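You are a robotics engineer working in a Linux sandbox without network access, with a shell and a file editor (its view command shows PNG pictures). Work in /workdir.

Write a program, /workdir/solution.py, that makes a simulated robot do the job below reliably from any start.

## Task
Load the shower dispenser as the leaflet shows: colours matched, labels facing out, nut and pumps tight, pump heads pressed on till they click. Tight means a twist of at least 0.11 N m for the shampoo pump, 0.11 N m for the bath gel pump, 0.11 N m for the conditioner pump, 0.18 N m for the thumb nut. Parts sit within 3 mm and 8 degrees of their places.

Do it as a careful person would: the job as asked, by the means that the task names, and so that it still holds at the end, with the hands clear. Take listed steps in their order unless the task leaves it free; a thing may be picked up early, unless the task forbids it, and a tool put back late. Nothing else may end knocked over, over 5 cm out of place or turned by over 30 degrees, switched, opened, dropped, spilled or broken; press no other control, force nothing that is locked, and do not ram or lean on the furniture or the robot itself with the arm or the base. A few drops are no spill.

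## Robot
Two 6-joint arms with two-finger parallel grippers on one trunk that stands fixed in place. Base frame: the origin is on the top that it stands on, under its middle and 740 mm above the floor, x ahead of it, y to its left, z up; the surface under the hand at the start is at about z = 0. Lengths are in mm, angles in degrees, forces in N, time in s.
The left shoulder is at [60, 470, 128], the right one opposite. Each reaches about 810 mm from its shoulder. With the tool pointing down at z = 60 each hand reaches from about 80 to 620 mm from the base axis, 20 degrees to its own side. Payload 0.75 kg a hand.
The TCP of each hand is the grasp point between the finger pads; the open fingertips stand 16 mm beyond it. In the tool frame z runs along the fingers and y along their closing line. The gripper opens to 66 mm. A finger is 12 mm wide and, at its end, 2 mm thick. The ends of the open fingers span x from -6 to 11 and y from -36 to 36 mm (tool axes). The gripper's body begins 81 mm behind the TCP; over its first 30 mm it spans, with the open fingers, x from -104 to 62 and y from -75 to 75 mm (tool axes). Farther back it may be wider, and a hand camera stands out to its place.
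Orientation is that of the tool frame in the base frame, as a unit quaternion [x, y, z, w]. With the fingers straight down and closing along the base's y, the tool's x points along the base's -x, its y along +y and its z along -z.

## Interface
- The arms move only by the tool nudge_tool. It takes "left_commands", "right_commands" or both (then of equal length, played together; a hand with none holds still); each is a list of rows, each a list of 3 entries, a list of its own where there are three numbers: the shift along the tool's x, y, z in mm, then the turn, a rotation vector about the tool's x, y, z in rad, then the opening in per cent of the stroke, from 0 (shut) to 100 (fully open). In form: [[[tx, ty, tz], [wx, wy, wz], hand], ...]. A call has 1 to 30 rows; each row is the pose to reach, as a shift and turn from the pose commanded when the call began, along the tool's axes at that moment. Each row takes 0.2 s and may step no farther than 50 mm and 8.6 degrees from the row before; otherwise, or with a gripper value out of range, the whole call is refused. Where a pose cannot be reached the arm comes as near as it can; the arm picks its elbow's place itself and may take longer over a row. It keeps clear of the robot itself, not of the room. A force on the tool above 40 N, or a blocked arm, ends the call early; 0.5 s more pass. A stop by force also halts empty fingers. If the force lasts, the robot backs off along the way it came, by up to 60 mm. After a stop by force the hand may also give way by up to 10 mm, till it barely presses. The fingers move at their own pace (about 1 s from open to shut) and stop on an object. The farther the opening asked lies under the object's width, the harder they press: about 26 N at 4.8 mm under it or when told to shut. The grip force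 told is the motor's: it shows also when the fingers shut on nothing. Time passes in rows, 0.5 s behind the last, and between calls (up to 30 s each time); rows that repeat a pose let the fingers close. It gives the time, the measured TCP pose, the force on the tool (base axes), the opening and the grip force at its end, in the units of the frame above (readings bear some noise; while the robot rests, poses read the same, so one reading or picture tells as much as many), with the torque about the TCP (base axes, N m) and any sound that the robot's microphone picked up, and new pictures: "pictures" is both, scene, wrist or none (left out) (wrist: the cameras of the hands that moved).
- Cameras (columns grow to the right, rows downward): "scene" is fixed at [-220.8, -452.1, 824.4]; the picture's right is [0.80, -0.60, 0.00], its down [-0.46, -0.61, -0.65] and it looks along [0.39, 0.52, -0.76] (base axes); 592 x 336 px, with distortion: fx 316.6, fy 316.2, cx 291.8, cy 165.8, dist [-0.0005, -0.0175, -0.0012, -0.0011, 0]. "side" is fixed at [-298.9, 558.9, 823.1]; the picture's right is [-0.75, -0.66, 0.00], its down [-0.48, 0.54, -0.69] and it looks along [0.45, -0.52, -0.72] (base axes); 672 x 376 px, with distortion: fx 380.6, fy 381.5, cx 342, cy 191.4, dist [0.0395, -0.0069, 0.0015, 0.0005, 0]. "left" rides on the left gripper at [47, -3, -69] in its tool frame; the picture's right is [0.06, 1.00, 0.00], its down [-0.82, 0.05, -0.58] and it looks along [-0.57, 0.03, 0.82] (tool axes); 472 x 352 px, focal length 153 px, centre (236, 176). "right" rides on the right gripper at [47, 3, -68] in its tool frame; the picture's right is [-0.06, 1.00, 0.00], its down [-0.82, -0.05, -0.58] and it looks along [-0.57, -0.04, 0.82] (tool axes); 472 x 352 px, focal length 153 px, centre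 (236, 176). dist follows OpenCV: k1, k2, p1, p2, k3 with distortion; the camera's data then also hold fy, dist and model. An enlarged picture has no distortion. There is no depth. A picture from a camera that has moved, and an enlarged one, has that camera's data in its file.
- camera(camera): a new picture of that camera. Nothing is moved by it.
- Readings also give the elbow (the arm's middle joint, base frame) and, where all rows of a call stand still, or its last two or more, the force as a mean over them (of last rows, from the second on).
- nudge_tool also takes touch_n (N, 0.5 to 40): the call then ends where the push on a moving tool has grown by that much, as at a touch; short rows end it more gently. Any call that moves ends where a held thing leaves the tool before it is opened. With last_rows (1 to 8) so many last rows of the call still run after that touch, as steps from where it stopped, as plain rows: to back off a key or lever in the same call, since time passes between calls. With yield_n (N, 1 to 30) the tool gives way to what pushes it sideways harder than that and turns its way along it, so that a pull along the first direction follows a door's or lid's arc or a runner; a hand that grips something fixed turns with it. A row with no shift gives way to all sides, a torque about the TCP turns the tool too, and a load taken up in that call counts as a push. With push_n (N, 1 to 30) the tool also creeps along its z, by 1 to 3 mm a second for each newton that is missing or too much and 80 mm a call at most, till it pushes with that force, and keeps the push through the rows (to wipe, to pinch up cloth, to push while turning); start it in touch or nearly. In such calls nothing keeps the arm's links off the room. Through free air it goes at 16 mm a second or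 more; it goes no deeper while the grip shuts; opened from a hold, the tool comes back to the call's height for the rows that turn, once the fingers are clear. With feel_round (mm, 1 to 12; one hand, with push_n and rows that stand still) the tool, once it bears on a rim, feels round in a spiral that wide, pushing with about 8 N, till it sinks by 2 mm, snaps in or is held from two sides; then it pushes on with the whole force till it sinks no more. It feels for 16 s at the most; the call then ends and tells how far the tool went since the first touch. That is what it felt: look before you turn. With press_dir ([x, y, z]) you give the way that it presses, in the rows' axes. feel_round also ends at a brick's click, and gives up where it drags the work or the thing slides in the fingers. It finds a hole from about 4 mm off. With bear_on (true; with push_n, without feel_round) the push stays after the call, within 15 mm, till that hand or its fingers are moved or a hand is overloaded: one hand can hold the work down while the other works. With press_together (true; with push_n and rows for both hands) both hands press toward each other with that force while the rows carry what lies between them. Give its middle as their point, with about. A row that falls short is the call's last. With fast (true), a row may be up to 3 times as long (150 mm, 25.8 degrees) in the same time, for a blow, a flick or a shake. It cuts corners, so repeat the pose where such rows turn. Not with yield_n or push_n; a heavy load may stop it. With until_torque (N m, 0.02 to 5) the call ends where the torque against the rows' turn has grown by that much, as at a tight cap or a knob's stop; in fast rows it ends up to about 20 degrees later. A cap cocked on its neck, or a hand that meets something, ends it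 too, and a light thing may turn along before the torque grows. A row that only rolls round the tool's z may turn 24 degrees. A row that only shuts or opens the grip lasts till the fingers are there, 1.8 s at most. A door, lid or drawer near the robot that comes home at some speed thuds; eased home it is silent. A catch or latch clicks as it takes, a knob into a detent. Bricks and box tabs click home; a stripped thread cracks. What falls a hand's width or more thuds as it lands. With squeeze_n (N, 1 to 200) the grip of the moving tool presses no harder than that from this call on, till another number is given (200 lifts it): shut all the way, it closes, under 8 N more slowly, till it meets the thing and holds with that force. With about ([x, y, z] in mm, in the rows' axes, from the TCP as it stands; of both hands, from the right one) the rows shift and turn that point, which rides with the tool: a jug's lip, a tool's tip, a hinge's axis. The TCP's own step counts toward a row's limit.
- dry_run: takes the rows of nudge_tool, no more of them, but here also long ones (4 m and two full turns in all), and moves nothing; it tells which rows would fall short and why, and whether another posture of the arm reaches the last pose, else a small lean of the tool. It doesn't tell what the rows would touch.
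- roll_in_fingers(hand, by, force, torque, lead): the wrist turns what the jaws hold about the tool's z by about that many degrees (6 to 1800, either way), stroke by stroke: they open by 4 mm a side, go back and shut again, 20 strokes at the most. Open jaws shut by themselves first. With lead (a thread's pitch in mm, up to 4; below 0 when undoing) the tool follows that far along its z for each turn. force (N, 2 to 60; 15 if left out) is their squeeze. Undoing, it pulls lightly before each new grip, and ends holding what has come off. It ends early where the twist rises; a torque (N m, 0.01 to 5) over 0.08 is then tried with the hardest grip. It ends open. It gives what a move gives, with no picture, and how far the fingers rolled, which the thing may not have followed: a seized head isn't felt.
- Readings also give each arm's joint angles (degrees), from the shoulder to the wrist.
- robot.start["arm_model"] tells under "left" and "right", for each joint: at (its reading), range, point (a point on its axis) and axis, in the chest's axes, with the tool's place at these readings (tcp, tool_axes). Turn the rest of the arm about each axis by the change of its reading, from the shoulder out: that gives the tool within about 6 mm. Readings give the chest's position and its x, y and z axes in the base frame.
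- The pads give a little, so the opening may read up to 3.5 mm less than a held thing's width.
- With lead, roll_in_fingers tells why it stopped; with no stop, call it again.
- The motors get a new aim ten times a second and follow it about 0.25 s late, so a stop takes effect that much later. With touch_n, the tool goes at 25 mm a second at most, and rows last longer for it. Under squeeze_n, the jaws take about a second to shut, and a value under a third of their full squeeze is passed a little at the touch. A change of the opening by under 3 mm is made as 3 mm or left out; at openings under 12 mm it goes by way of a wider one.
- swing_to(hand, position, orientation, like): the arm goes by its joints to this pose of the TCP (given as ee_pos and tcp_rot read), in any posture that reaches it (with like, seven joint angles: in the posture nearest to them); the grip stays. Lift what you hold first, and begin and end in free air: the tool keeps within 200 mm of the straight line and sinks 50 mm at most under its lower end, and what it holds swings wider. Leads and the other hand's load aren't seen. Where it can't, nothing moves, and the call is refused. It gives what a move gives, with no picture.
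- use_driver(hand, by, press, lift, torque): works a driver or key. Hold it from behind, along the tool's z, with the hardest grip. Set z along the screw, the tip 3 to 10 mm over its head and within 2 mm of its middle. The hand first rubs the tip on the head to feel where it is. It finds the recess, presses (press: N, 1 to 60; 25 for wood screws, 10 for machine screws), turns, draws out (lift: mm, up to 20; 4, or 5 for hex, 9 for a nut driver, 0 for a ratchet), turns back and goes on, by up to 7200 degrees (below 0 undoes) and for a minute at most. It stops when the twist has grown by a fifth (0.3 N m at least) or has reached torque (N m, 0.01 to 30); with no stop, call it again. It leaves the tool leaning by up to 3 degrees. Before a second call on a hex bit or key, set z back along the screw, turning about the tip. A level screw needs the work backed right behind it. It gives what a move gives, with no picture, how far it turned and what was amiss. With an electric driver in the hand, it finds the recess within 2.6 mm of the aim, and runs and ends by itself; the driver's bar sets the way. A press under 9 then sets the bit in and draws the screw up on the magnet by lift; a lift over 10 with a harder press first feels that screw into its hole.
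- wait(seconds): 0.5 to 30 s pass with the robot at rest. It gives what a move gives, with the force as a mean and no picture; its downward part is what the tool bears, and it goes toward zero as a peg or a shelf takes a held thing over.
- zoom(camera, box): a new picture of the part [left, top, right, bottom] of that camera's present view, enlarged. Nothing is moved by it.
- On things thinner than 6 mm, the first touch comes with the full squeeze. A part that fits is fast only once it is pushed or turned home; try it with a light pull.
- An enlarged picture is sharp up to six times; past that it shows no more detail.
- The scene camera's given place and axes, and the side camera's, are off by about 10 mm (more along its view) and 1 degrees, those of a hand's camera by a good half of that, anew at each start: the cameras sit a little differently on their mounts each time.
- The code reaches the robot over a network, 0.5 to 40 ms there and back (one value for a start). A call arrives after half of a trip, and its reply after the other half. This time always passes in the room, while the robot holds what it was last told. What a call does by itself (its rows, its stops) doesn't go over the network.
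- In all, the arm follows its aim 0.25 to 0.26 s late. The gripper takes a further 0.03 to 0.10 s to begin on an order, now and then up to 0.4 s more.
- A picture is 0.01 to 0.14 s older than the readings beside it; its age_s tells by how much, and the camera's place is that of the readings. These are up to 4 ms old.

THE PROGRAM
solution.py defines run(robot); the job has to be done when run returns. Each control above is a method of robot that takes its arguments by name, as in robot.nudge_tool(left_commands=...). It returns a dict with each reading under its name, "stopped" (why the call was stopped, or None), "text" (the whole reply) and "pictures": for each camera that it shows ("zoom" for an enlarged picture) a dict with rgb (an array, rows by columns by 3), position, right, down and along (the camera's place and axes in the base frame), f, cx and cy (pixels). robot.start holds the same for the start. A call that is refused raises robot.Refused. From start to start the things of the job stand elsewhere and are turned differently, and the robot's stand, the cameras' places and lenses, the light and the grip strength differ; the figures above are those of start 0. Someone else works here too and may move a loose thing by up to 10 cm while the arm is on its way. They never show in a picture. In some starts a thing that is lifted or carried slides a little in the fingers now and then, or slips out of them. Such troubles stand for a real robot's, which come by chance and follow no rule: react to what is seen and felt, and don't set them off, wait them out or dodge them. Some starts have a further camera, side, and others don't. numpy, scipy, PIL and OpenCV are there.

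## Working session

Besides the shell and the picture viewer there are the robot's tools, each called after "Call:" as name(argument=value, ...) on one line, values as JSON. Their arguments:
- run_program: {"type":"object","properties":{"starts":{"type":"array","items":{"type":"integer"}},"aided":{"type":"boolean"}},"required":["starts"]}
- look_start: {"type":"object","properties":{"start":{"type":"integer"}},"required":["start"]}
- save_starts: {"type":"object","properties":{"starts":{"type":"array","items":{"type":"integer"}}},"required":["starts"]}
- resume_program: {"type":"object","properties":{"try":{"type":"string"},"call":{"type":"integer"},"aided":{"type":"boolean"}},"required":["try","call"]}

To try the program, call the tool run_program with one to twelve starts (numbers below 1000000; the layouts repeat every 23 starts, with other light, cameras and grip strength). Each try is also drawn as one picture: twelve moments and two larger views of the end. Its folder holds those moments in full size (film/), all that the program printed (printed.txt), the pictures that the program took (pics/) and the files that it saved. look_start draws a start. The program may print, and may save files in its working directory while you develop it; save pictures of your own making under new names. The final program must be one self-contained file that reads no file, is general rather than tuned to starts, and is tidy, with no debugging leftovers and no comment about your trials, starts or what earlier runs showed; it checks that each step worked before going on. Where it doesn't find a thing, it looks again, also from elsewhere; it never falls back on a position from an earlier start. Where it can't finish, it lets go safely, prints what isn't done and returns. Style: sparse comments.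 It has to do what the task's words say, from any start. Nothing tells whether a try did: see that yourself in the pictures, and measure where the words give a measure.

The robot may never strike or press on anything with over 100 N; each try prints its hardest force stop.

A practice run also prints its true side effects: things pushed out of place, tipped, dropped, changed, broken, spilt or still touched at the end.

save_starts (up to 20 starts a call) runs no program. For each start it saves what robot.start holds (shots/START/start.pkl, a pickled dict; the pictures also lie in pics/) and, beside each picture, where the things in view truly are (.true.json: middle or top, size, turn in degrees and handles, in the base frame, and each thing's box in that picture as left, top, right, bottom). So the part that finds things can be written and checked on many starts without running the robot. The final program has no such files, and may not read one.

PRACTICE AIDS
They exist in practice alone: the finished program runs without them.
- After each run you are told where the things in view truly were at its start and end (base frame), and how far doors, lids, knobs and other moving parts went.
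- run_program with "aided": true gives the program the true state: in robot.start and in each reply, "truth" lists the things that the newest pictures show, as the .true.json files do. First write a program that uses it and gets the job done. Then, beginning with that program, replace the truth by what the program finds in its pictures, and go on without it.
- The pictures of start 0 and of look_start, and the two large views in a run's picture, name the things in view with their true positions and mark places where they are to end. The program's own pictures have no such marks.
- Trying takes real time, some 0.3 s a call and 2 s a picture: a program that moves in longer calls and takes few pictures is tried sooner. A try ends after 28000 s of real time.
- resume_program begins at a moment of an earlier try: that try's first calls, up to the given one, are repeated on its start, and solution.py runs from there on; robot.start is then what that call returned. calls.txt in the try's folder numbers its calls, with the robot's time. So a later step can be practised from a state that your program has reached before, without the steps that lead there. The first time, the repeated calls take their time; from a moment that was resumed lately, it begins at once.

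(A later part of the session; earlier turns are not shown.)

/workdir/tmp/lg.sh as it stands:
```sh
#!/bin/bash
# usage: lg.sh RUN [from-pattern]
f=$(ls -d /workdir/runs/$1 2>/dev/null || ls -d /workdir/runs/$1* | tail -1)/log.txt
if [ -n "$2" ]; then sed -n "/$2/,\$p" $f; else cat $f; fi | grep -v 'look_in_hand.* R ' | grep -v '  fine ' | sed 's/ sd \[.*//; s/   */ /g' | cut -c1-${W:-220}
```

```bash
cd /workdir; cat src/job.py
```

```text
from cell import *


# ---------------------------------------------------------------- the job

def fitting(mouth, rest, stages, side, angle, pitch=None, grip=None, twist=None, slow=None):
    """Heights over the seat where a part meets its mate and where it comes to rest; stops over the mouth; the aim's tolerance."""
    return SimpleNamespace(**locals())


FITTINGS = {
    'bottle': fitting(26.8, 0, (30, 8, 3), 0.9, 1.0),
    'yoke': fitting(20.5, 0, (28, 8, 3), 0.55, 0.4),
    'nut': fitting(10.5, 5.9, (28, 10, 3), 0.7, 1.0, pitch=1, grip=21.0, twist=0.18, slow=0.1),
    'pump': fitting(15.6, 9.6, (120, 108, 24, 3), 0.7, 1.0, pitch=3, grip=20.5, twist=0.11, slow=2.2),
    'head': fitting(12.5, 4.5, (30, 10, 3), 0.55, 1.0),
}
MATES = {'pump': 'bottle', 'head': 'pump'}
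SEARCH = (0, 0), (0, 0), (1.5, 0), (-1.5, 0), (3, 0), (0, 1.2), (0, -1.2)
AFFORDABLE, ENGAGED, LAST_TWIST = 30, 100, 0.3


def fallen(T):
    return lean(T) > 45


def lift(part, T):
    """How far a part at this pose must rise to be clear."""
    return RACK_TOP + 2 if part.sort == 'pump' and not fallen(T) else 40


class Job(Cell):
    def mate(self, part):
        return self.parts.get((MATES.get(part.sort), part.tint))

    def seat(self, part):
        """Where the part belongs, in the base's frame."""
        if part.sort == 'bottle':
            return pose([0, self.pocket[part.tint], FLOOR])
        if part.sort == 'yoke':
            holes = np.array([(0, self.pocket[t]) for t in COLOURS] + [(STUD_X, 0)])
            pegs = np.array([apply(self.parts['bottle', t].fitted, [0, 0, NECK])[:2] for t in COLOURS] + [(STUD_X, 0)])
            A = np.vstack([[[1, 0, -y], [0, 1, x]] for x, y in holes])
            x, y, turn = np.linalg.lstsq(A, (pegs - holes).ravel(), rcond=None)[0]
            return pose([x, y, FLOOR + SHOULDER], rz(turn))
        if part.sort == 'nut':
            return pose([STUD_X, 0, FLOOR + SHOULDER + 5])
        top = NECK if part.sort == 'pump' else STEM.points[:, 2].max()
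        return pose(apply(self.mate(part).fitted, [0, 0, top - FITTINGS[part.sort].mouth]))

    def dispenser(self, *but):
        """The base and what is fitted on it."""
        return [self.base] + [t for p in self.things(*but) if getattr(p, 'fitted', None) is not None for t in p.pieces()]

    # ------------------------------------------------------------ planning

    def stance(self, arm, part, T, rise, opening):
        """The cost of having the hand at this pose: nearness to obstacles, to the arm's foot and to the ends of its reach."""
        slack, P = min(arm.slack(T), arm.slack(shifted(T, rise * UP))), hand_points(round(opening))
        foot, sole = SHUNNED.distance(apply(T, P)).min(), apply(T, P)[:, 2].min() + 6 * (part.sort == 'yoke')
        if slack < 0.5 or foot < -10 or sole < -1:
            return np.inf
        gaps = np.minimum(self.room(arm, T, P, part), self.room(arm, shifted(T, 30 * UP), P, part))
        room = min(gaps[:-1].min(), *(STAND.distance(apply(T, P) + z * UP).min() for z in (70, 120, 170)))
        return ((max(0, 14 - room) / 5) ** 2 + 20 * max(0, 1.5 - min(room, sole)) + max(0, 5 - sole) + max(0, -gaps[-1]) / 12
                + max(0, 15 - foot) / 3 + 4 / (1 + slack) + (arm.ik(T)[5] / 1.6) ** 2)

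    def plan(self, part, start, goals, rise, grasps, ceiling=AFFORDABLE):
        """The cheapest way from a pose of a part to one of the goals, given as (cost, pose): its arm, grasp and goal."""
        costs = {}

        def key(arm, T):
            return arm.name, (T.round(2) + 0.0).tobytes()

        def stance(arm, T, rise, limit):
            slant = ((180 - lean(T)) / 20) ** 2
            if slant < min(limit, 11) and key(arm, T) not in costs:
                costs[key(arm, T)] = slant + self.stance(arm, part, T, rise, grasp.opening - 6)
            return costs.get(key(arm, T), np.inf)

        lowest = apply(start, part.shape.points)[:, 2].min()
        start = shifted(start, -lowest * UP) if lowest < 5 else start
        while True:
            best = SimpleNamespace(cost=ceiling, arm=None)
            for grasp, arm in itertools.product(grasps, self.arms):
                T = start @ grasp.skew @ grasp.T
                cost = grasp.cost + stance(arm, T, lift(part, start), best.cost - grasp.cost)
                if cost < best.cost:
                    cost += sum(3 for a, old in part.tried if a is arm and norm(gap(old, T) / np.repeat([20, 0.3], 3)) < 1)
                for extra, goal in goals if cost < best.cost else ():
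                    total = cost + extra + stance(arm, goal @ grasp.T, rise, best.cost - cost - extra)
                    if total < best.cost:
                        best = SimpleNamespace(cost=total, arm=arm, grasp=grasp, goal=goal, ends=(T, goal @ grasp.T))
            if best.arm is None:
                return None
            barred = next((T for T in best.ends if not best.arm.reaches(T)), None)
            if barred is None:
                return best
            costs[key(best.arm, barred)] = np.inf

    def plan_to_seat(self, part, start, ceiling=AFFORDABLE):
        fitting, seat = FITTINGS[part.sort], self.calib.base @ self.seat(part)
        goals = [(0, seat @ pose(R=rz(rad(a)))) for a in part.kind.turns]
        return self.plan(part, start, goals, fitting.mouth + fitting.stages[0], part.kind.grasps, ceiling)

    def free_spots(self, part, rests):
        """Places on the table for a part that rests in one of these ways, as (cost, pose); roomy ones near it and the base are cheapest."""
        radius = max(norm(apply(rest, part.shape.points)[:, :2], axis=1).max() for rest in rests) + 20
        around = np.vstack([ring(radius * k, 3) for k in (0.1, 0.55, 1)])
        spots = []
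        for p in itertools.product(range(20, 301, 40), range(-320, 321, 40), [0]):
            room = min(self.gaps(around + p, part).min(), STAND.distance(around + p, 80).min() - 40)
            if room > 8:
                spots.append((max(0, 40 - room) / 8 + (norm(p - part.T[:3, 3]) + norm(p - self.calib.base[:3, 3])) / 300, p))
        spots.sort()
        return [(cost + abs(yaw), pose(p, rz(heading(self.calib.base) + yaw)) @ rest)
                for cost, p in spots[:4] + spots[4:28:4] for yaw in rad(range(-135, 181, 45)) for rest in rests]

    def plan_relay(self, part, start, stage, ceiling=AFFORDABLE):
        """A way to a free spot from which the part can go on; at stage 0, 1, 2 it is to rest upright, on its side, upside down."""
        kind, rests = part.kind, part.kind.rests[stage]
        goals = self.free_spots(part, rests) if rests else []
        grasps = kind.steep if stage else [*kind.grasps, *kind.spare, *kind.steep * part.askew]
        for _ in range(6 if stage else 12):
            way = self.plan(part, start, goals, 40, grasps, ceiling) if goals else None
            if (way is None or self.plan_to_seat(part, way.goal, AFFORDABLE * (0.8 if stage else 0.5))
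                    or stage and self.plan_relay(part, way.goal, stage - 1)):
                return way
            goals = [g for g in goals if norm(gap(g[1], way.goal) / np.repeat([90 if stage else 1, 0.1], 3)) > 1]
        return None

    def relay(self, part):
        """Set a part down where it is a step nearer to going to its seat; False if there is no such place."""
        tipped = lean(part.T) > 30
        for ceiling, stage in itertools.product((AFFORDABLE, 3 * AFFORDABLE), range(3)) if tipped else [(AFFORDABLE, 0)]:
            way = self.plan_relay(part, part.T, stage, ceiling)
            if way:
                self.take(way.arm, part, way.grasp)
                self.set_down(way.arm, way.goal)
                if stage:
                    part.lose()
                    self.locate(part)
                return True
        return False

    # ------------------------------------------------------------ picking up

    def inspect(self, part):
        """Look at a loose part from above."""
        arm, yoke = self.nearest(part.T[:3, 3]), part.sort == 'yoke'
        top = apply(part.T, [0, 0, part.shape.points[:, 2].max()])
        self.visit(arm, top, (260 if yoke else 190) * UP)
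        self.look(arm, part, 6, rough=True)
        pic = self.look(arm, part, 2.5)
        if yoke:
            spots = np.stack(np.meshgrid(*(c + np.arange(-100, 100, 3.0) for c in part.T[:2, 3]), 14.0), -1).reshape(-1, 3)
            wood = in_view(pic, spots, self.things()) & (pic.sample(pic.mask('wood'), pic.project(spots)[None])[0] > 0.6)
            self.rest = [Patch(spots[wood, :2], 14)]
        if part.sort == 'bottle' and not fallen(part.T):
            self.find_label(arm, part)

    def label_signs(self, part, pics):
        """For each face of a bottle: its pose, how much paler its middle is than its ends, and how well it was seen."""
        spots = np.array([[(-21, y, z) for y in (-12, -4, 4, 12) for z in zs] for zs in ((44, 58, 88), (30, 34, 97))]).reshape(-1, 3)
        faces, signs, seen = [part.T @ pose(R=rz(k * np.pi / 2)) for k in range(4)], np.zeros(4), np.zeros(4)
        for (k, T), pic in itertools.product(enumerate(faces), pics):
            P = apply(T, spots)
            way = pic.eye - P.mean(0)
            weight = -T[:3, 0] @ way / norm(way) ** 2 * 300
            free = in_view(pic, P, self.things(part)).reshape(2, -1)
            if weight > 0.2 and free.mean(1).min() > 0.6:
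                pale = np.log(pic.rgb[..., 1] + 4) - 0.6 * pic.mask(part.tint)
                label, band = np.average(pic.sample(pale, pic.project(P)[None]).reshape(2, -1), 1, free)
                signs[k], seen[k] = signs[k] + weight * (label - band), seen[k] + weight
        self.note(part, signs / (seen + 0.1), seen)
        return faces, signs / (seen + 0.1), seen

    def find_label(self, arm, part):
        """Turn the bottle's frame to the face with the label."""
        pics, visits = part.shots + [arm.snap()], np.zeros(4)
        for _ in range(5):
            faces, signs, seen = self.label_signs(part, pics)
            if np.sort(signs)[-1] > 0.25 + max(0, np.sort(signs)[-2]):
                part.T = faces[signs.argmax()]
                return
            k = np.argmin(seen + visits - [0.1 * T[:3, 0] @ self.calib.base[:3, 0] for T in faces])
            visits[k] += 2
            self.visit(arm, apply(part.T, [0, 0, 70]), 190 * UP - 130 * faces[k][:3, 0])
            self.look(arm, part, 2)
            pics.append(arm.snap(part.corners()))
        raise Lost(f'the label of the {part.name} is not to be seen')

    def take(self, arm, part, grasp):
        """Come down round the part, shut the fingers and lift it clear."""
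        width, pad, yoke, approach = grasp.width, grasp.pad * UP, part.sort == 'yoke', grasp.skew @ grasp.T
        part.tried.append((arm, part.T @ approach))
        self.go(arm, arm.above(part.T @ approach, 40), opening=grasp.opening)
        for rise in (40 if part.sort == 'bottle' else 28), 6:
            self.look(arm, part, 2.5)
            goal = arm.above(part.T @ approach, rise)
            arm.must(arm.move(goal, 15))
            arm.settle(goal, side=1.5, height=2.5, angle=2, tries=3)
        self.look(arm, part, 1.5)
        goal = part.T @ approach
        if yoke:
            arm.settle(shifted(goal, 6 * UP), side=0.8, height=2)
            arm.set_opening(width + 6)
            goal = goal @ pose([0, 0, min(0, apply(goal, hand_points(round(width + 6)))[:, 2].min() - part.corners()[:, 2].min() + 1)])
        arm.must(arm.move(goal, 6))
        arm.settle(goal, pad, side=0.7, height=0.8, tries=5)
        arm.set_opening(0)
        if abs(arm.opening - width + 1.5) > 4:
            raise Lost(f'the fingers missed the {part.name}')
        hold = inv(arm.T) @ part.T
        centring = gap(inv(grasp.T), hold) * [0, 1, 0, 1, 0, len(part.kind.turns) == 1]
        arm.held, arm.grasp, arm.hold = part, grasp, motion(-centring, pad) @ hold
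        arm.hold[1, 3] -= apply(arm.hold @ grasp.T, pad)[1]
        arm.must(arm.move(arm.above(arm.T, lift(part, part.T)), 15))
        self.look_in_hand(arm, [arm.snap(part.focus(arm.T @ arm.hold), 14)])

    def look_in_hand(self, arm, pics, others=()):
        """Measure how the held part sits in the fingers."""
        part, tool = arm.held, pics[0].tool
        axes = np.kron(np.eye(2), tool[:3, :3])
        pieces, pivot = part.pieces(tool @ arm.hold), apply(tool, [0, 0, arm.grasp.pad])
        swing = 0.15 if part.sort == 'nut' else 1
        near, wide = (axes @ np.diag(np.square([x, 1, z, *rad(turns)])) @ axes.T
                      for x, z, turns in ((1, 1, (0.5, swing, 0.6)), (3, 6, (2, 7 * swing, 4))))
        found = refit(pieces, pics, near, wide, pivot, [pics[0].fingers, *others])
        if found.share < 0.45 or arm.opening < arm.grasp.width - 6:
            raise Lost(f'the {part.name} has slipped')
        arm.hold = inv(tool) @ found.move @ tool @ arm.hold

    # ------------------------------------------------------------ putting in place

    def home(self, arm):
        """Look at the held part and the dispenser together; gives the tool's pose with the part on its seat."""
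        part, mate, group = arm.held, self.mate(arm.held), self.dispenser()
        mouth = apply(self.calib.base @ self.seat(part), FITTINGS[part.sort].mouth * UP)
        held = Thing(part.shape, arm.T @ arm.hold)
        pics = [arm.snap(np.vstack([t.corners() for t in group])), arm.snap(part.focus(held.T))]
        if part.sort != 'yoke':
            pics.append(arm.snap(mouth + ring(26, 0, n=8)))
        self.look_in_hand(arm, pics[1:] if part.sort != 'yoke' else pics, [mate.at(arm.drift @ mate.T)] if part.sort == 'pump' else [])
        held.T = pics[0].tool @ arm.hold
        cov = 3 * self.calib.doubt(pics[0], mouth, base=True) + spread(1, 1.5, 0.4, 0.3)
        found = refit([t.at(arm.drift @ t.T) for t in group], pics[::2], cov, cov + spread(3, 3, 0.7, 0.5), mouth, [pics[0].fingers, held])
        if found.share < 0.45:
            raise Trouble(f'the place for the {part.name} is not to be made out')
        arm.drift = found.move @ arm.drift
        if mate:
            T, others = arm.drift @ mate.T, [t.at(arm.drift @ t.T) for t in self.dispenser(mate)]
            found = fit(mate.pieces(T), pics[2:], spread(0.4, 0.02, 0.02, 0.5), mouth, [pics[0].fingers, held] + others)
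            if found.share > 0.6 and found.count > 100:
                mate.fitted = inv(arm.drift @ self.calib.base) @ found.move @ T
        return arm.drift @ self.calib.base @ self.seat(part) @ arm.turn @ inv(arm.hold)

    def line_up(self, arm, stages, aside):
        """Bring the held part to just above its mouth; gives the tool's pose with the part on its seat."""
        fitting, home = FITTINGS[arm.held.sort], shifted(self.home(arm), aside)
        for stage in stages:
            rise, slack = (fitting.mouth + stage) * UP, 1 if stage == stages[-1] else 1.5
            for _ in range(4):
                tip = arm.hold[:3, 3]
                if abs(arm.miss(shifted(home, rise), tip)[2]) > 3:
                    arm.must(arm.move(shifted(home, rise), 12))
                arm.settle(shifted(home, rise), tip, 0.8 * slack * fitting.side, 1.2 * slack ** 2, slack * fitting.angle)
                home = shifted(self.home(arm), aside)
                miss = arm.miss(shifted(home, rise), tip)
                if norm(miss[:2]) < slack * fitting.side and deg(norm(miss[3:])) < 1.5 * slack * fitting.angle:
                    break
        return home

    def slide_in(self, arm, home):
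        """Lower the held part through its mouth till it rests; False if it catches on the way."""
        fitting = FITTINGS[arm.held.sort]
        for rise in np.linspace(fitting.mouth, fitting.rest - 1.5, 3 + int((fitting.mouth - fitting.rest) / 9))[1:]:
            arm.must(arm.move(shifted(home, rise * UP), 4))
            height = -arm.miss(home, arm.hold[:3, 3])[2]
            self.note(arm.held, rise, height)
            if height > max(rise + 4.5, fitting.rest + min(6, 0.6 * (fitting.mouth - fitting.rest))):
                return False
        return True

    def bring(self, part):
        """Fetch a part and lower it onto its mate; gives the arm and the tool's pose with the part on its seat."""
        self.locate(part)
        for _ in range(5):
            self.inspect(part)
            way = self.plan_to_seat(part, part.T)
            if way or not self.relay(part):
                break
        way, fitting = way or self.plan_to_seat(part, part.T, 3 * AFFORDABLE), FITTINGS[part.sort]
        if way is None:
            raise Trouble(f'no hand can bring the {part.name} to its place')
        arm, arm.turn = way.arm, inv(self.calib.base @ self.seat(part)) @ way.goal
        self.take(arm, part, way.grasp)
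        self.go(arm, shifted(self.calib.base @ self.seat(part) @ arm.turn @ inv(arm.hold), (fitting.mouth + fitting.stages[0]) * UP))
        arm.drift, arm.heard, stages = pose(), '', fitting.stages[1:]
        for farther, left in SEARCH:
            home = self.line_up(arm, stages, rz(heading(arm.T)) @ [-farther, left, 0])
            if self.slide_in(arm, home):
                return arm, home
            arm.must(arm.move(shifted(home, (fitting.mouth + 8) * UP), 6))
            stages = stages[-1:]
        raise Trouble(f'the {part.name} does not go in')

    def let_go(self, arm, rise=45):
        part = arm.held
        arm.rest_at(arm.T)
        arm.set_opening(arm.grasp.width + 8)
        part.T, part.shots, arm.held = arm.T @ arm.hold, [], None
        arm.must(arm.move(shifted(arm.T, rise * UP), 15))

    def set_down(self, arm, T):
        """Put the held part at this pose on the table, or hang it in the rack."""
        part = arm.held
        self.go(arm, shifted(T @ inv(arm.hold), lift(part, T) * UP))
        with contextlib.suppress(Lost):
            self.look_in_hand(arm, [arm.snap(part.focus(arm.T @ arm.hold), 14)])
        for rise in lift(part, T), 5:
            goal = shifted(T @ inv(arm.hold), rise * UP)
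            if arm.move(goal, 12):
                arm.settle(goal, arm.hold[:3, 3], 1.0, 2.0, 1.5, 4)
        if not arm.lost:
            arm.move(shifted(goal, -7 * UP), 3)
        self.let_go(arm)
        part.T = T

    # ------------------------------------------------------------ checking

    def view(self, arm, part):
        """A close picture of a part on the dispenser, with its camera placed by the rest of the dispenser."""
        group, pivot = self.dispenser(part), apply(part.T, part.kind.shape.points.mean(0))
        pics = [arm.snap(np.vstack([t.corners() for t in group])), arm.snap(part.focus(), 10)]
        cov = 3 * self.calib.doubt(pics[0], pivot, base=True) + spread(0.7, 1, 0.3, 0.2)
        found = refit(group, pics, cov, cov + spread(3, 3, 0.7, 0.5), pivot, [pics[0].fingers, part])
        arm.drift = found.move if found.share > 0.45 else pose()
        pics[1].T, pics[1].fingers.T = inv(arm.drift) @ pics[1].T, inv(arm.drift) @ pics[1].fingers.T
        return pics[1]

    def measure(self, arm, part, rise):
        """Look at a part on the dispenser from above and from the front; gives its pose in the base's frame."""
        part.fitted = shifted(self.seat(part), rise * UP)
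        others, turn = self.dispenser(part), 0.1 if len(part.kind.turns) > 1 else 2
        part.shots = [self.view(arm, part)]
        self.visit(arm, apply(part.T, [0, 0, part.kind.shape.points[:, 2].mean()]), self.calib.base[:3, :3] @ [-105, 0, 150])
        part.shots.append(self.view(arm, part))
        found = refit(part.pieces(), part.shots, spread(1, 2, 1, turn), spread(3, 6, 5, 3 * turn), None, others)
        self.note(part, found.share, *np.split(gap(inv(self.calib.base) @ found.move @ part.T, self.seat(part)) * [1, 1, 1, 57, 57, 57], 2))
        if found.share < 0.45 or any(part.lacks_spout(found.move @ part.T, pic, others) for pic in part.shots):
            raise (Trouble if part.turned > ENGAGED else Lost)(f'the {part.name} is not to be seen on the dispenser')
        return inv(self.calib.base) @ found.move @ part.T

    def check(self, arm, part, rise=0.0, play=2.2):
        """Note a part as fitted if it is so high over its seat."""
        T = self.measure(arm, part, rise)
        miss = gap(T, part.fitted)
        if part.turned < ENGAGED and (norm(miss[:2]) > 5 or abs(miss[2]) > play or deg(norm(miss[3:])) > 6):
            part.fitted, part.T = None, self.calib.base @ T
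            raise Trouble(f'the {part.name} is not on its seat')
        if part.sort == 'bottle':
            _, signs, seen = self.label_signs(part, part.shots)
            if seen[0] and signs[0] < 0.05:
                part.fitted = None
                raise Trouble(f'the label of the {part.name} does not face out')
        part.fitted = upright(T, part.fitted[2, 3])

    # ------------------------------------------------------------ screwing and pressing

    def height(self, part):
        """How far over its seat a threaded part stands, by the count of its turns."""
        thread = FITTINGS[part.sort]
        return max(0, thread.rest - thread.pitch * part.turned / 360) if thread.pitch else 0

    def screw_grip(self, arm, part, frame=pose()):
        p = apply(frame @ self.calib.base @ upright(part.fitted, self.seat(part)[2, 3]), (FITTINGS[part.sort].grip + self.height(part)) * UP)
        return pose(p, frame[:3, :3] @ down(arm.bearing(p)))

    def regrip(self, arm, part, angle):
        """Open, wind the wrist to the angle and take the part afresh."""
        grip = self.screw_grip(arm, part, arm.drift)
        arm.set_opening(part.kind.width + 12)
        arm.reset_aim()
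        arm.must(arm.rest_at(grip) and arm.roll(angle))
        arm.set_opening(0)
        if abs(arm.opening - part.kind.width + 1) > 3:
            raise Trouble(f'the fingers missed the {part.name}')
        return grip

    def bear(self, arm, limit, twist):
        """Turn on little by little, up to the limit; True once the wrist bears the twist."""
        angle = arm.rolled + 1
        while arm.twist < twist:
            angle += 5 if arm.twist < 0.12 else 3
            if angle > min(limit, 170) or not arm.roll(angle):
                return False
            self.note(arm.held, angle)
        return True

    def draw_up(self, arm, part):
        """Turn a part that is near its seat; True if it comes tight.

        A thread can bind short of the seat, and runs on when eased and borne on from another side. So it must
        stall from three sides, and gets its last twist at the farthest of the stalls."""
        firm, q, farthest, stalls = max(0.21, FITTINGS[part.sort].twist + 0.06), arm.q, -np.inf, 0
        for k in range(12):
            if arm.lost or not (arm.push(q, rz(2.1 * k) @ [0, -8, -1]) and self.bear(arm, 160, firm)):
                break
            stalls, farthest = 1 if arm.rolled > farthest + 12 else stalls + 1, max(farthest, arm.rolled)
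            self.note(part, k, arm.rolled)
            if stalls < 3 or arm.rolled < farthest - stalls:
                arm.roll(max(-168, arm.rolled - 7))
            elif self.bear(arm, arm.rolled + 18, LAST_TWIST) or arm.twist > 0.9 * firm:
                return True
        return False

    def stroke(self, arm, part):
        """Take the part afresh and turn it as far as the wrist goes; True if it comes tight."""
        thread, grip, start = FITTINGS[part.sort], self.regrip(arm, part, -135), arm.rolled
        brisk, tight = min(160, start + 360 * (self.height(part) - thread.slow) / thread.pitch), False
        if brisk > start + 20 and not part.stiff:
            arm.rest_at(shifted(grip, -(2 + thread.pitch / 2) * UP))
            part.stiff = not arm.roll(brisk, 20, until_torque=0.13)
        if arm.rolled < 140 and not arm.lost:
            tight = self.draw_up(arm, part)
        part.turned += max(0, arm.rolled - start)
        self.note(part, tight, part.turned)
        if not arm.lost:
            arm.rest_at(self.screw_grip(arm, part, arm.drift))
        return tight

    def screw(self, part):
        """Turn a part that sits on its thread; gives the arm, and whether the part came tight."""
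        thread = FITTINGS[part.sort]
        arm = min(self.arms, key=lambda a: self.stance(a, part, self.screw_grip(a, part), 45, part.kind.width + 10) - 0.2 * (a is self.active))
        for rise in 45, 12:
            self.go(arm, shifted(self.screw_grip(arm, part), rise * UP), opening=part.kind.width + 10)
            self.view(arm, part)
        grip, part.stiff = self.screw_grip(arm, part, arm.drift), False
        arm.settle(shifted(grip, 12 * UP), side=1, height=2, tries=4)
        arm.must(arm.move(grip, 6))
        arm.settle(grip, side=0.6, angle=1)
        tight = any(self.stroke(arm, part) for _ in range(int(1.25 * thread.rest / thread.pitch) + 4))
        arm.set_opening(part.kind.width + 12)
        arm.must(arm.move(shifted(arm.T, 45 * UP), 15))
        return arm, tight

    def tighten(self, part):
        """Screw a part down and see that it is."""
        thread, seat = FITTINGS[part.sort], self.seat(part)
        for allowed in 1.2, 1.6, 2.0:
            arm, tight = self.screw(part)
            T = self.measure(arm, part, self.height(part) if tight else thread.rest)
            height = T[2, 3] - seat[2, 3]
            part.turned, part.fitted = 360 * max(0, thread.rest - height) / thread.pitch, upright(T, seat[2, 3])
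            if height > thread.rest - 1:
                part.fitted, part.T, part.turned = None, self.calib.base @ T, 0.0
                raise Trouble(f'the {part.name} does not take its thread')
            if tight and height < allowed:
                return
        raise Trouble(f'the {part.name} is not tight')

    def press(self, arm, home):
        """Push the held head down, harder and harder, till it clicks."""
        q, tip = arm.ik(shifted(home, UP)), arm.hold[:3, 3]
        for force in range(3, 28, 3):
            clicked = 'snap' in arm.heard
            arm.send([arm.lean_on(q, -force * UP, tip)] * 2)
            self.note(arm.held, force, -arm.miss(home, tip)[2])
            if clicked:
                break
        return 'snap' in arm.heard

    # ------------------------------------------------------------ the steps

    def load(self, part):
        arm, clicked = self.active, True
        if part.fitted is None:
            arm, home = self.bring(part)
            clicked = part.sort != 'head' or self.press(arm, home)
            self.let_go(arm, 70 if part.sort in ('bottle', 'yoke') else 45)
        self.check(arm, part, self.height(part), 2.2 if clicked else 1.0)
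        if FITTINGS[part.sort].pitch:
            self.tighten(part)

    def recover(self, part, trouble):
        """Get the hand free after a mishap."""
        arm = self.active
        if arm and arm.held:
            arm.set_opening(0)
            if arm.opening > 3:
                arm.move(shifted(arm.T, 40 * UP), 15)
                return self.set_down(arm, part.T)
            part.T, arm.held = arm.T @ arm.hold, None
            part.lose()
        if isinstance(trouble, Lost):
            part.lose()
        if arm:
            arm.set_opening(max(arm.opening, part.kind.width + 12))
            arm.move(arm.raised(arm.T, arm.T[2, 3] + 45), 15)

    def do(self, part):
        """Fit a part, starting afresh after a mishap; False, with the hand free, after the third."""
        trouble = None
        for mishaps in range(7):
            try:
                if trouble:
                    self.recover(part, trouble)
                if mishaps < 3:
                    self.load(part)
                return mishaps < 3
            except Trouble as new:
                print(new)
                trouble = new
        raise trouble

    def work_off(self, left):
        """Empty the list of parts; one that fails waits for the others of its kind, which may stand in its way."""
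        failed = []
        while left:
            part = left[0]
            if not self.do(part):
                failed.append(part)
                if failed.count(part) == 3:
                    raise Trouble(f'the {part.name} could not be fitted')
                left.insert(sum(p.sort == part.sort for p in left), part)
            left.pop(0)

    def steps(self):
        """The parts in the leaflet's order; of a kind, the one that goes farthest first."""
        order = []
        for sort in FITTINGS:
            parts = [p for p in self.parts.values() if p.sort == sort]
            arm = self.nearest(np.mean([p.T[:3, 3] for p in parts if p.T is not None] or [np.zeros(3)], 0))
            order += sorted(parts, key=lambda p: -norm(apply(self.calib.base, [0, self.pocket.get(p.tint, 0), 0]) - arm.shoulder))
        return order

    def note(self, *a):
        pass

    def withdraw(self):
        """Put down what is still held and take the hand clear."""
        arm = self.active
        for step in lambda: arm.held and self.recover(arm.held, None), lambda: self.park(arm):
            try:
                arm and step()
            except (Trouble, self.robot.Refused) as trouble:
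                print(trouble)


def run(robot):
    job = Job(robot)
    left = list(job.parts.values())
    try:
        job.survey()
        left = job.steps()
        job.work_off(left)
    except (Trouble, robot.Refused) as trouble:
        print(trouble)
    job.withdraw()
    print('Not done: ' + ', '.join(part.name for part in left) if left else 'The dispenser is loaded.')
```

```bash
cd /workdir; cat src/shapes.py; W=200 tmp/lg.sh 052_start52 | grep -v 'fit#' | grep -v 'note make_out'| sed -n '100,260p' | grep -v settle | cut -c1-170 | tail -60
```

```text
from vis import *


# ---------------------------------------------------------------- the parts

PITCH, FLOOR, RIM, SHOULDER, NECK, STUD_X, STUD_TOP, RACK_TOP = 60.0, 8.0, 34.8, 105.5, 126.0, 52.0, 129.0, 112.3


def hole(r, z, at=(0, 0), outline=False):
    return border(ring(r, z, at, 24), (0, 1), (-1, 0), outline)


def underside(*radii):
    return [edge for r in radii for edge in border(ring(r, 0, n=24), (0, -1), (0, -1))]


def base_shape():
    """Origin under the middle pocket; the post stands at +x."""
    wide, long, top, rim, bore, low = 28.0, 88.1, RIM, 23.7, 22.0, RIM - 2.5
    solids = [block(-33, 69.1, -109.7, 109.7, 2, 9, 1), turned([(8.9, 9), (8.9, 113.5)], (STUD_X, 0)),
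              turned([(2.8, 113.5), (2.8, STUD_TOP - 0.6), (2.2, STUD_TOP)], (STUD_X, 0))]
    solids += [turned([(4, 9), (4, 10.3)], (x, y)) for x in (-24.8, 60) for y in (-100.3, 100.3)]
    walls = [(bore, wide, 3 - long, long - 3), (3 - wide, wide - 3, PITCH + bore, long), (-wide, wide, bore, PITCH - bore)]
    for s in 1, -1:
        for box, bevel in zip(walls, (rim - bore) * np.array([[1, 0, 0, 0], [0, 0, 1, 0], [0, 0, 1, -1]])):
            solids.append(Solid(np.vstack([oblong(*box, FLOOR), oblong(*box, low), oblong(*(box + bevel), top)]) * [s, s, 1], False))
    edges = border(ring(8.9, 113.5, (STUD_X, 0))) + border(ring(2.5, STUD_TOP, (STUD_X, 0), 12)) + border(oblong(-wide, wide, -long, long, top, 5))
    for y in -PITCH, 0, PITCH:
        edges += border(oblong(-rim, rim, y - rim, y + rim, top, 2), (0, 1), (-0.8, 0.6))
        edges += border(oblong(-bore, bore, y - bore, y + bore, low, 1.5), (-0.8, 0.6), (-1, 0))
    return Shape(solids, edges)


def bottle_shape():
    """The label is on the -x face."""
    levels = [(0, 1), (1, 0), (101, 0), (103.7, 0.75), (105.7, 2.8), (106.5, 5.6)]
    body = Solid(np.vstack([oblong(i - 21, 21 - i, i - 21, 21 - i, z, max(4.2 - i, 0.5)) for z, i in levels]))
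    label = [np.array([-21.05, y, z]) for y, z in ((-16.3, 38.7), (16.3, 38.7), (16.3, 92.3), (-16.3, 92.3))]
    return Shape([body, turned([(11.7, 106.5), (11.7, NECK - 0.7), (11.2, NECK)])],
                 hole(8.9, NECK) + [(a, b, [-1, 0, 0], [-1, 0, 0], False) for a, b in zip(label, label[1:] + label[:1])])


def yoke_shape():
    """Origin under the middle hole; the tab points to +x."""
    tab = np.array([[20, -20, 5], [64, -11.9, 5], [64, 11.9, 5], [20, 20, 5]])
    loop = np.vstack([oblong(-20, 20, -88, 88, 5, 7.8), tab])
    edges = border(loop, outline=True) + border(loop - [0, 0, 5], (0, -1), (1, 0), True)
    holes = [((0, y), 12.85) for y in (-PITCH, 0, PITCH)] + [((STUD_X, 0), 3.8)]
    for at, r in holes:
        edges += hole(r, 5, at, True) + border(ring(r, 0, at, 24), (0, -1), (-1, 0), True)
    return Shape([block(-20, 20, -88, 88, 0, 5, 7.8, False), Solid(np.vstack([tab, tab - [0, 0, 5]]), False)], edges, holes)


def head_shape():
    """The spout points to -x."""
    spout = [(x, y, z) for x, i in ((-10, 0), (-33, 0), (-34.2, 1)) for y, z, _ in oblong(i - 3.9, 3.9 - i, 13 + i, 19.9 - i, 0, 1.5 - i)]
    return Shape([turned([(12.1, 12.4), (12.6, 12.9), (12.6, 19), (10.6, 21)]), turned([(9.5, 0), (9.5, 12.4)]), Solid(spout)],
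                 border(ring(10.6, 21), (0, 1), (0.7, 0.7)) + underside(5.6, 9.4))


def finger_shape(opening):
    """Both fingers, in the tool frame."""
    solids, edges = [], []
    for s in 1, -1:
        tip, knuckle, root = ([np.array([2.4 + x, s * (opening / 2 + y), z]) for x, y in ((a, near), (b, far), (-b, far), (-a, near))]
                              for a, b, near, far, z in ((5.06, 5.06, 0, 1.5, 16), (16, 11.2, 3.07, 14.6, -14), (27, 20, 3.07, 22, -42)))
        solids += [Solid(tip + knuckle, False), Solid(knuckle + root + [p - [0, 0, 28] for p in root], False)]
        inner, outer, front = [0, -s, 0], [0, s, 0.3], [1, 0, 0.3]
        edges += [(tip[1], knuckle[1], front, outer, True), (tip[0], tip[1], front, [0, 0, 1], True),
                  (tip[0], tip[3], inner, [0, 0, 1], True), (tip[3], knuckle[3], inner, [-1, 0, 0.3], True),
                  (tip[0], knuckle[0], inner, front, True)]
    return Shape(solids, edges)


BASE, BOTTLE, YOKE, HEAD = base_shape(), bottle_shape(), yoke_shape(), head_shape()
NUT = Shape([turned([(12.8, 5.2), (13.2, 5.7), (13.2, 14.7), (13, 15)]), turned([(7.5, 0), (7.9, 0.4), (7.9, 5.2)])],
            hole(3.3, 15) + border(ring(13, 15)) + underside(4.3, 7.5))
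COLLAR = Shape([turned([(15.5, 0), (15.6, 16.4), (14.58, 17.6)])], border(ring(14.58, 17.6), (0, 1), (0.7, 0.7)))
STEM = Shape([turned([(4.06, 17.6), (4.06, 34.7), (3.03, 35.7)]), turned([(7.54, -18.3), (7.54, 0)]), turned([(2.47, -102.3), (2.47, -18.3)])],
             border(ring(3.03, 35.7, n=16), (0, 1), (0.7, 0.7)))
RACK = Shape([block(-21.4, 21.4, -89, 89, 96, RACK_TOP, 1), block(-26, 26, -104, 104, 0, 3, 1)]
             + [block(-19.6, 19.6, y - 3.6, y + 3.6, 3, 96) for y in (-85.5, 85.5)],
             border(oblong(-21.4, 21.4, -89, 89, RACK_TOP)) + border(oblong(-26, 26, -104, 104, 3)))
HAND_BODY = [block(-20, 20, -72, 72, -92, -70), block(-32, 22, -30, 30, -200, -92),
             block(-110, -30, -22, 22, -145, -95), block(40, 62, -8, 8, -86, -63)]
STAND = Shape([turned([(48, 0), (48, 25), (25, 60), (25, 110)]), Solid(np.vstack([ring(26, 90), ring(30, 600, (-177, 0))]))]
              + [turned(p, (60, y)) for y in (-470, 470) for p in ([(100, 0), (100, 8)], [(62, 0), (62, 165)])])
SHUNNED = Shape([turned([(106, 0), (106, 10), (84, 60), (84, 125), (72, 165)], (60, y)) for y in (-470, 470)])
BEHIND = Shape([Solid([(x, y, z) for x, z in ((150, 0), (285, 270), (500, 270), (500, 0)) for y in (-450, 450)])])


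def skin(solids, step):
    """Points along the edges of convex pieces."""
    P = []
    for s in solids:
        for a, b in {tuple(sorted(e)) for f in ConvexHull(s.points).simplices for e in zip(f, np.roll(f, 1))}:
            P.append(np.linspace(s.points[a], s.points[b], 2 + int(norm(s.points[a] - s.points[b]) / step)))
    P = np.vstack(P)
    return P[np.unique((P / step * 2).round(), axis=0, return_index=True)[1]]


@functools.lru_cache
def hand_points(opening):
    fingers = finger_shape(opening).solids
    return np.vstack([skin(fingers[::2], 6), skin(fingers[1::2], 14), skin(HAND_BODY, 20)])
 760 634.9 < go right T([ 129.9 -190.7 253.9] y-55 l165) q[ 67. -19. 106. 13. 85. -59.]
 761 634.9 patches #13 nut [[16.0, -200.0, 12.0], [133.0, 71.0, 106.0]] truth {'c': [17.0, -199.0, 14.0], 'tilt': 90, 'yaw': 46.0, 'z': [-1.0, 28.0]}
 764 640.4 < go right T([ 58.9 -204.8 139.6] y-17 l150) q[ 68. -15. 129. 32. 72. -106.]
 768 645.8 < go right T([ -15.7 -227.4 139.6] y-145 l150) q[130. -17. 131. -31. 72. 107.]
 772 649.7 < go right T([ 14.4 -151. 140.5] y-81 l180) q[ 98. -4. 112. -0. 72. -1.]
 773 649.7 > make_out nut [ 16.46 -200.3 11.76] (.., .., ..)
 773 649.7 patches #14 nut [[16.0, -200.0, 12.0], [6.0, -194.0, -20.0]] truth {'c': [17.0, -199.0, 14.0], 'tilt': 90, 'yaw': 46.0, 'z': [-1.0, 28.0]}
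 773 649.7 < make_out True
 773 649.7 < make_out T([ 22. -194.2 14.3] y-134 l89) mid [ 17. -200. 14.] truth {'c': [17.0, -199.0, 14.0], 'tilt': 90, 'yaw': 46.0, 'z': [-1.0, 28.0]}
 773 649.7 < relay True
 773 649.7 > inspect nut
 776 653.6 < go right T([ 8.6 -155.8 133.3] y-80 l180) q[ 99. -4. 114. 0. 71. -1.]
 778 653.6 < plan_to_seat None
 778 653.6 > relay nut
 779 653.6 < plan_to_seat {9.0, left, {T([-2.4 0. 18. ] y-0 l180), 26.4, 8, T([0. 0. 0.] y0 l0)}, T([209.6 51.8 118.5] y105 l0)}
 779 653.6 > take right nut {T([-6.9 0. 18.9] y180 l130), 26.4, 11, T([0. 0. 0.] y0 l0)}
 782 660.8 < go right T([ 8.7 -207.8 60.6] y46 l140) q[130. -8. 146. -54. 52. -58.]
 788 664.7 ! nudge_tool stopped in row 1 (right hand): the force on the tool passed its limit at 40 N (the reading ['stops so far: 1, the hardest at 40 N']
 792 667.6 < set_opening 0.0 -> 25.7 33N
 794 668.8 > set_down right T([ 60. 240. 0.] y90 l0)
 800 681.3 < go right T([ 59.4 220.3 60.5] y-87 l127) q[90. 45. 68. -1. 15. -0.]
 804 684.4 > let_go right
 806 686.3 < set_opening 34.4 -> 34.2 0N
 807 687.6 < relay True
 807 687.6 > inspect nut
 811 695.1 < go right T([ 290. -450. 320.] y180 l180) q[ 5. -22. 94. 0. 107. 5.]
 815 700.0 < go left T([ 62.7 198.6 140.8] y90 l180) q[ 89. -14. 122. -0. 72. -1.]
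 818 700.0 < plan_to_seat {9.0, left, {T([-2.4 0. 18. ] y-0 l180), 26.4, 8, T([0. 0. 0.] y0 l0)}, T([209.6 51.8 118.5] y105 l0)}
 818 700.0 > take left nut {T([-2.4 0. 18. ] y-0 l180), 26.4, 8, T([0. 0. 0.] y0 l0)}
 821 702.8 < go left T([ 57.6 219.4 60.6] y102 l180) q[ 91. -10. 136. -0. 54. 13.]
 833 710.4 < set_opening 0.0 -> 25.9 34N
 837 714.0 ! nudge_tool stopped in row 6 (left hand): the held thing left the tool; the commanded pose is now the ['heard: thud, thud', 'stops so far: 1, the hardest at 4
 837 714.0 > recover nut the left arm was stopped: stopped in row 6 (left hand): the held thing left the tool; the 
 838 714.7 ! nudge_tool None ['heard: thud, thud', 'stops so far: 1, the hardest at 40 N']
 838 714.7 < set_opening 0.0 -> 0.0 23N
 839 716.1 < set_opening 38.4 -> 38.0 0N
 840 717.2 > load nut
 840 717.2 > bring nut
 844 719.7 < go left T([116.9 97.7 275.8] y98 l180) q[ 81. 4. 76. 0. 100. -0.]
 848 722.1 < go left T([204.8 174. 258.7] y64 l165) q[ 56. -11. 98. 13. 86. -60.]
 852 725.6 < go left T([ 9.5 148.7 258.7] y132 l165) q[107. -12. 99. -13. 86. 59.]
 853 725.6 patches #15 nut [] truth {'c': [-4564.0, -938.0, -726.0], 'tilt': 90, 'yaw': -77.0, 'z': [-742.0, -711.0]}
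 856 731.1 < go left T([150. 70. 320.] y103 l180) q[ 77. 15. 53. 0. 113. -0.]
 860 734.0 < go left T([ 60. 180. 320.] y160 l180) q[ 90. -11. 84. 0. 107. 70.]
 864 737.4 < go left T([ 80. 300. 320.] y97 l180) q[ 83. -33. 101. -0. 111. -0.]
 868 740.1 < go left T([280. 330. 320.] y148 l180) q[ 32. -16. 89. 0. 107. -0.]
 872 744.2 < go left T([250. 160. 320.] y52 l180) q[ 58. 4. 67. 0. 109. -70.]
 873 744.2 patches #16 nut [[213.0, -258.0, 123.0], [140.0, 85.0, 95.0]] truth {'c': [-4915.0, -1021.0, -726.0], 'tilt': 90, 'yaw': -77.0, 'z': [-741.0, -712.0]}
 876 757.3 < go left T([290. 450. 320.] y180 l180) q[ 5. -22. 94. -0. 108. 5.]
 879 760.4 < go right T([ 171.5 -252.8 250.8] y171 l150) q[ 87. -25. 115. -30. 92. 95.]
 883 766.9 < go right T([ 218.3 -148.2 231.9] y-6 l165) q[ 57. 4. 86. 13. 97. -117.]
 887 771.8 < go right T([ 246.4 -221.7 251.8] y-126 l180) q[53. -9. 96. -0. 93. -1.]
 888 771.8 > make_out nut [ 212.98 -258. 123. ] (.., .., ..)
 888 771.8 patches #17 nut [[215.0, -265.0, 134.0]] truth {'c': [-4915.0, -1021.0, -726.0], 'tilt': 90, 'yaw': -77.0, 'z': [-741.0, -712.0]}
 888 771.8 < make_out False
 888 771.8 < make_out None mid False truth {'c': [-4915.0, -1021.0, -726.0], 'tilt': 90, 'yaw': -77.0, 'z': [-741.0, -712.0]}
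 891 776.4 < go right T([ 290. -450. 320.] y180 l180) q[ 5. -22. 94. 0. 108. 5.]
 894 780.8 < go left T([ 48.8 61.9 208.7] y114 l165) q[96. 1. 94. -8. 72. 31.]
 898 784.0 < go left T([107.1 6.6 208.7] y179 l165) q[ 91. 21. 67. -15. 92. 89.]
 902 787.8 < go left T([151. 45. 230.8] y102 l180) q[78. 15. 69. 0. 96. -0.]
```

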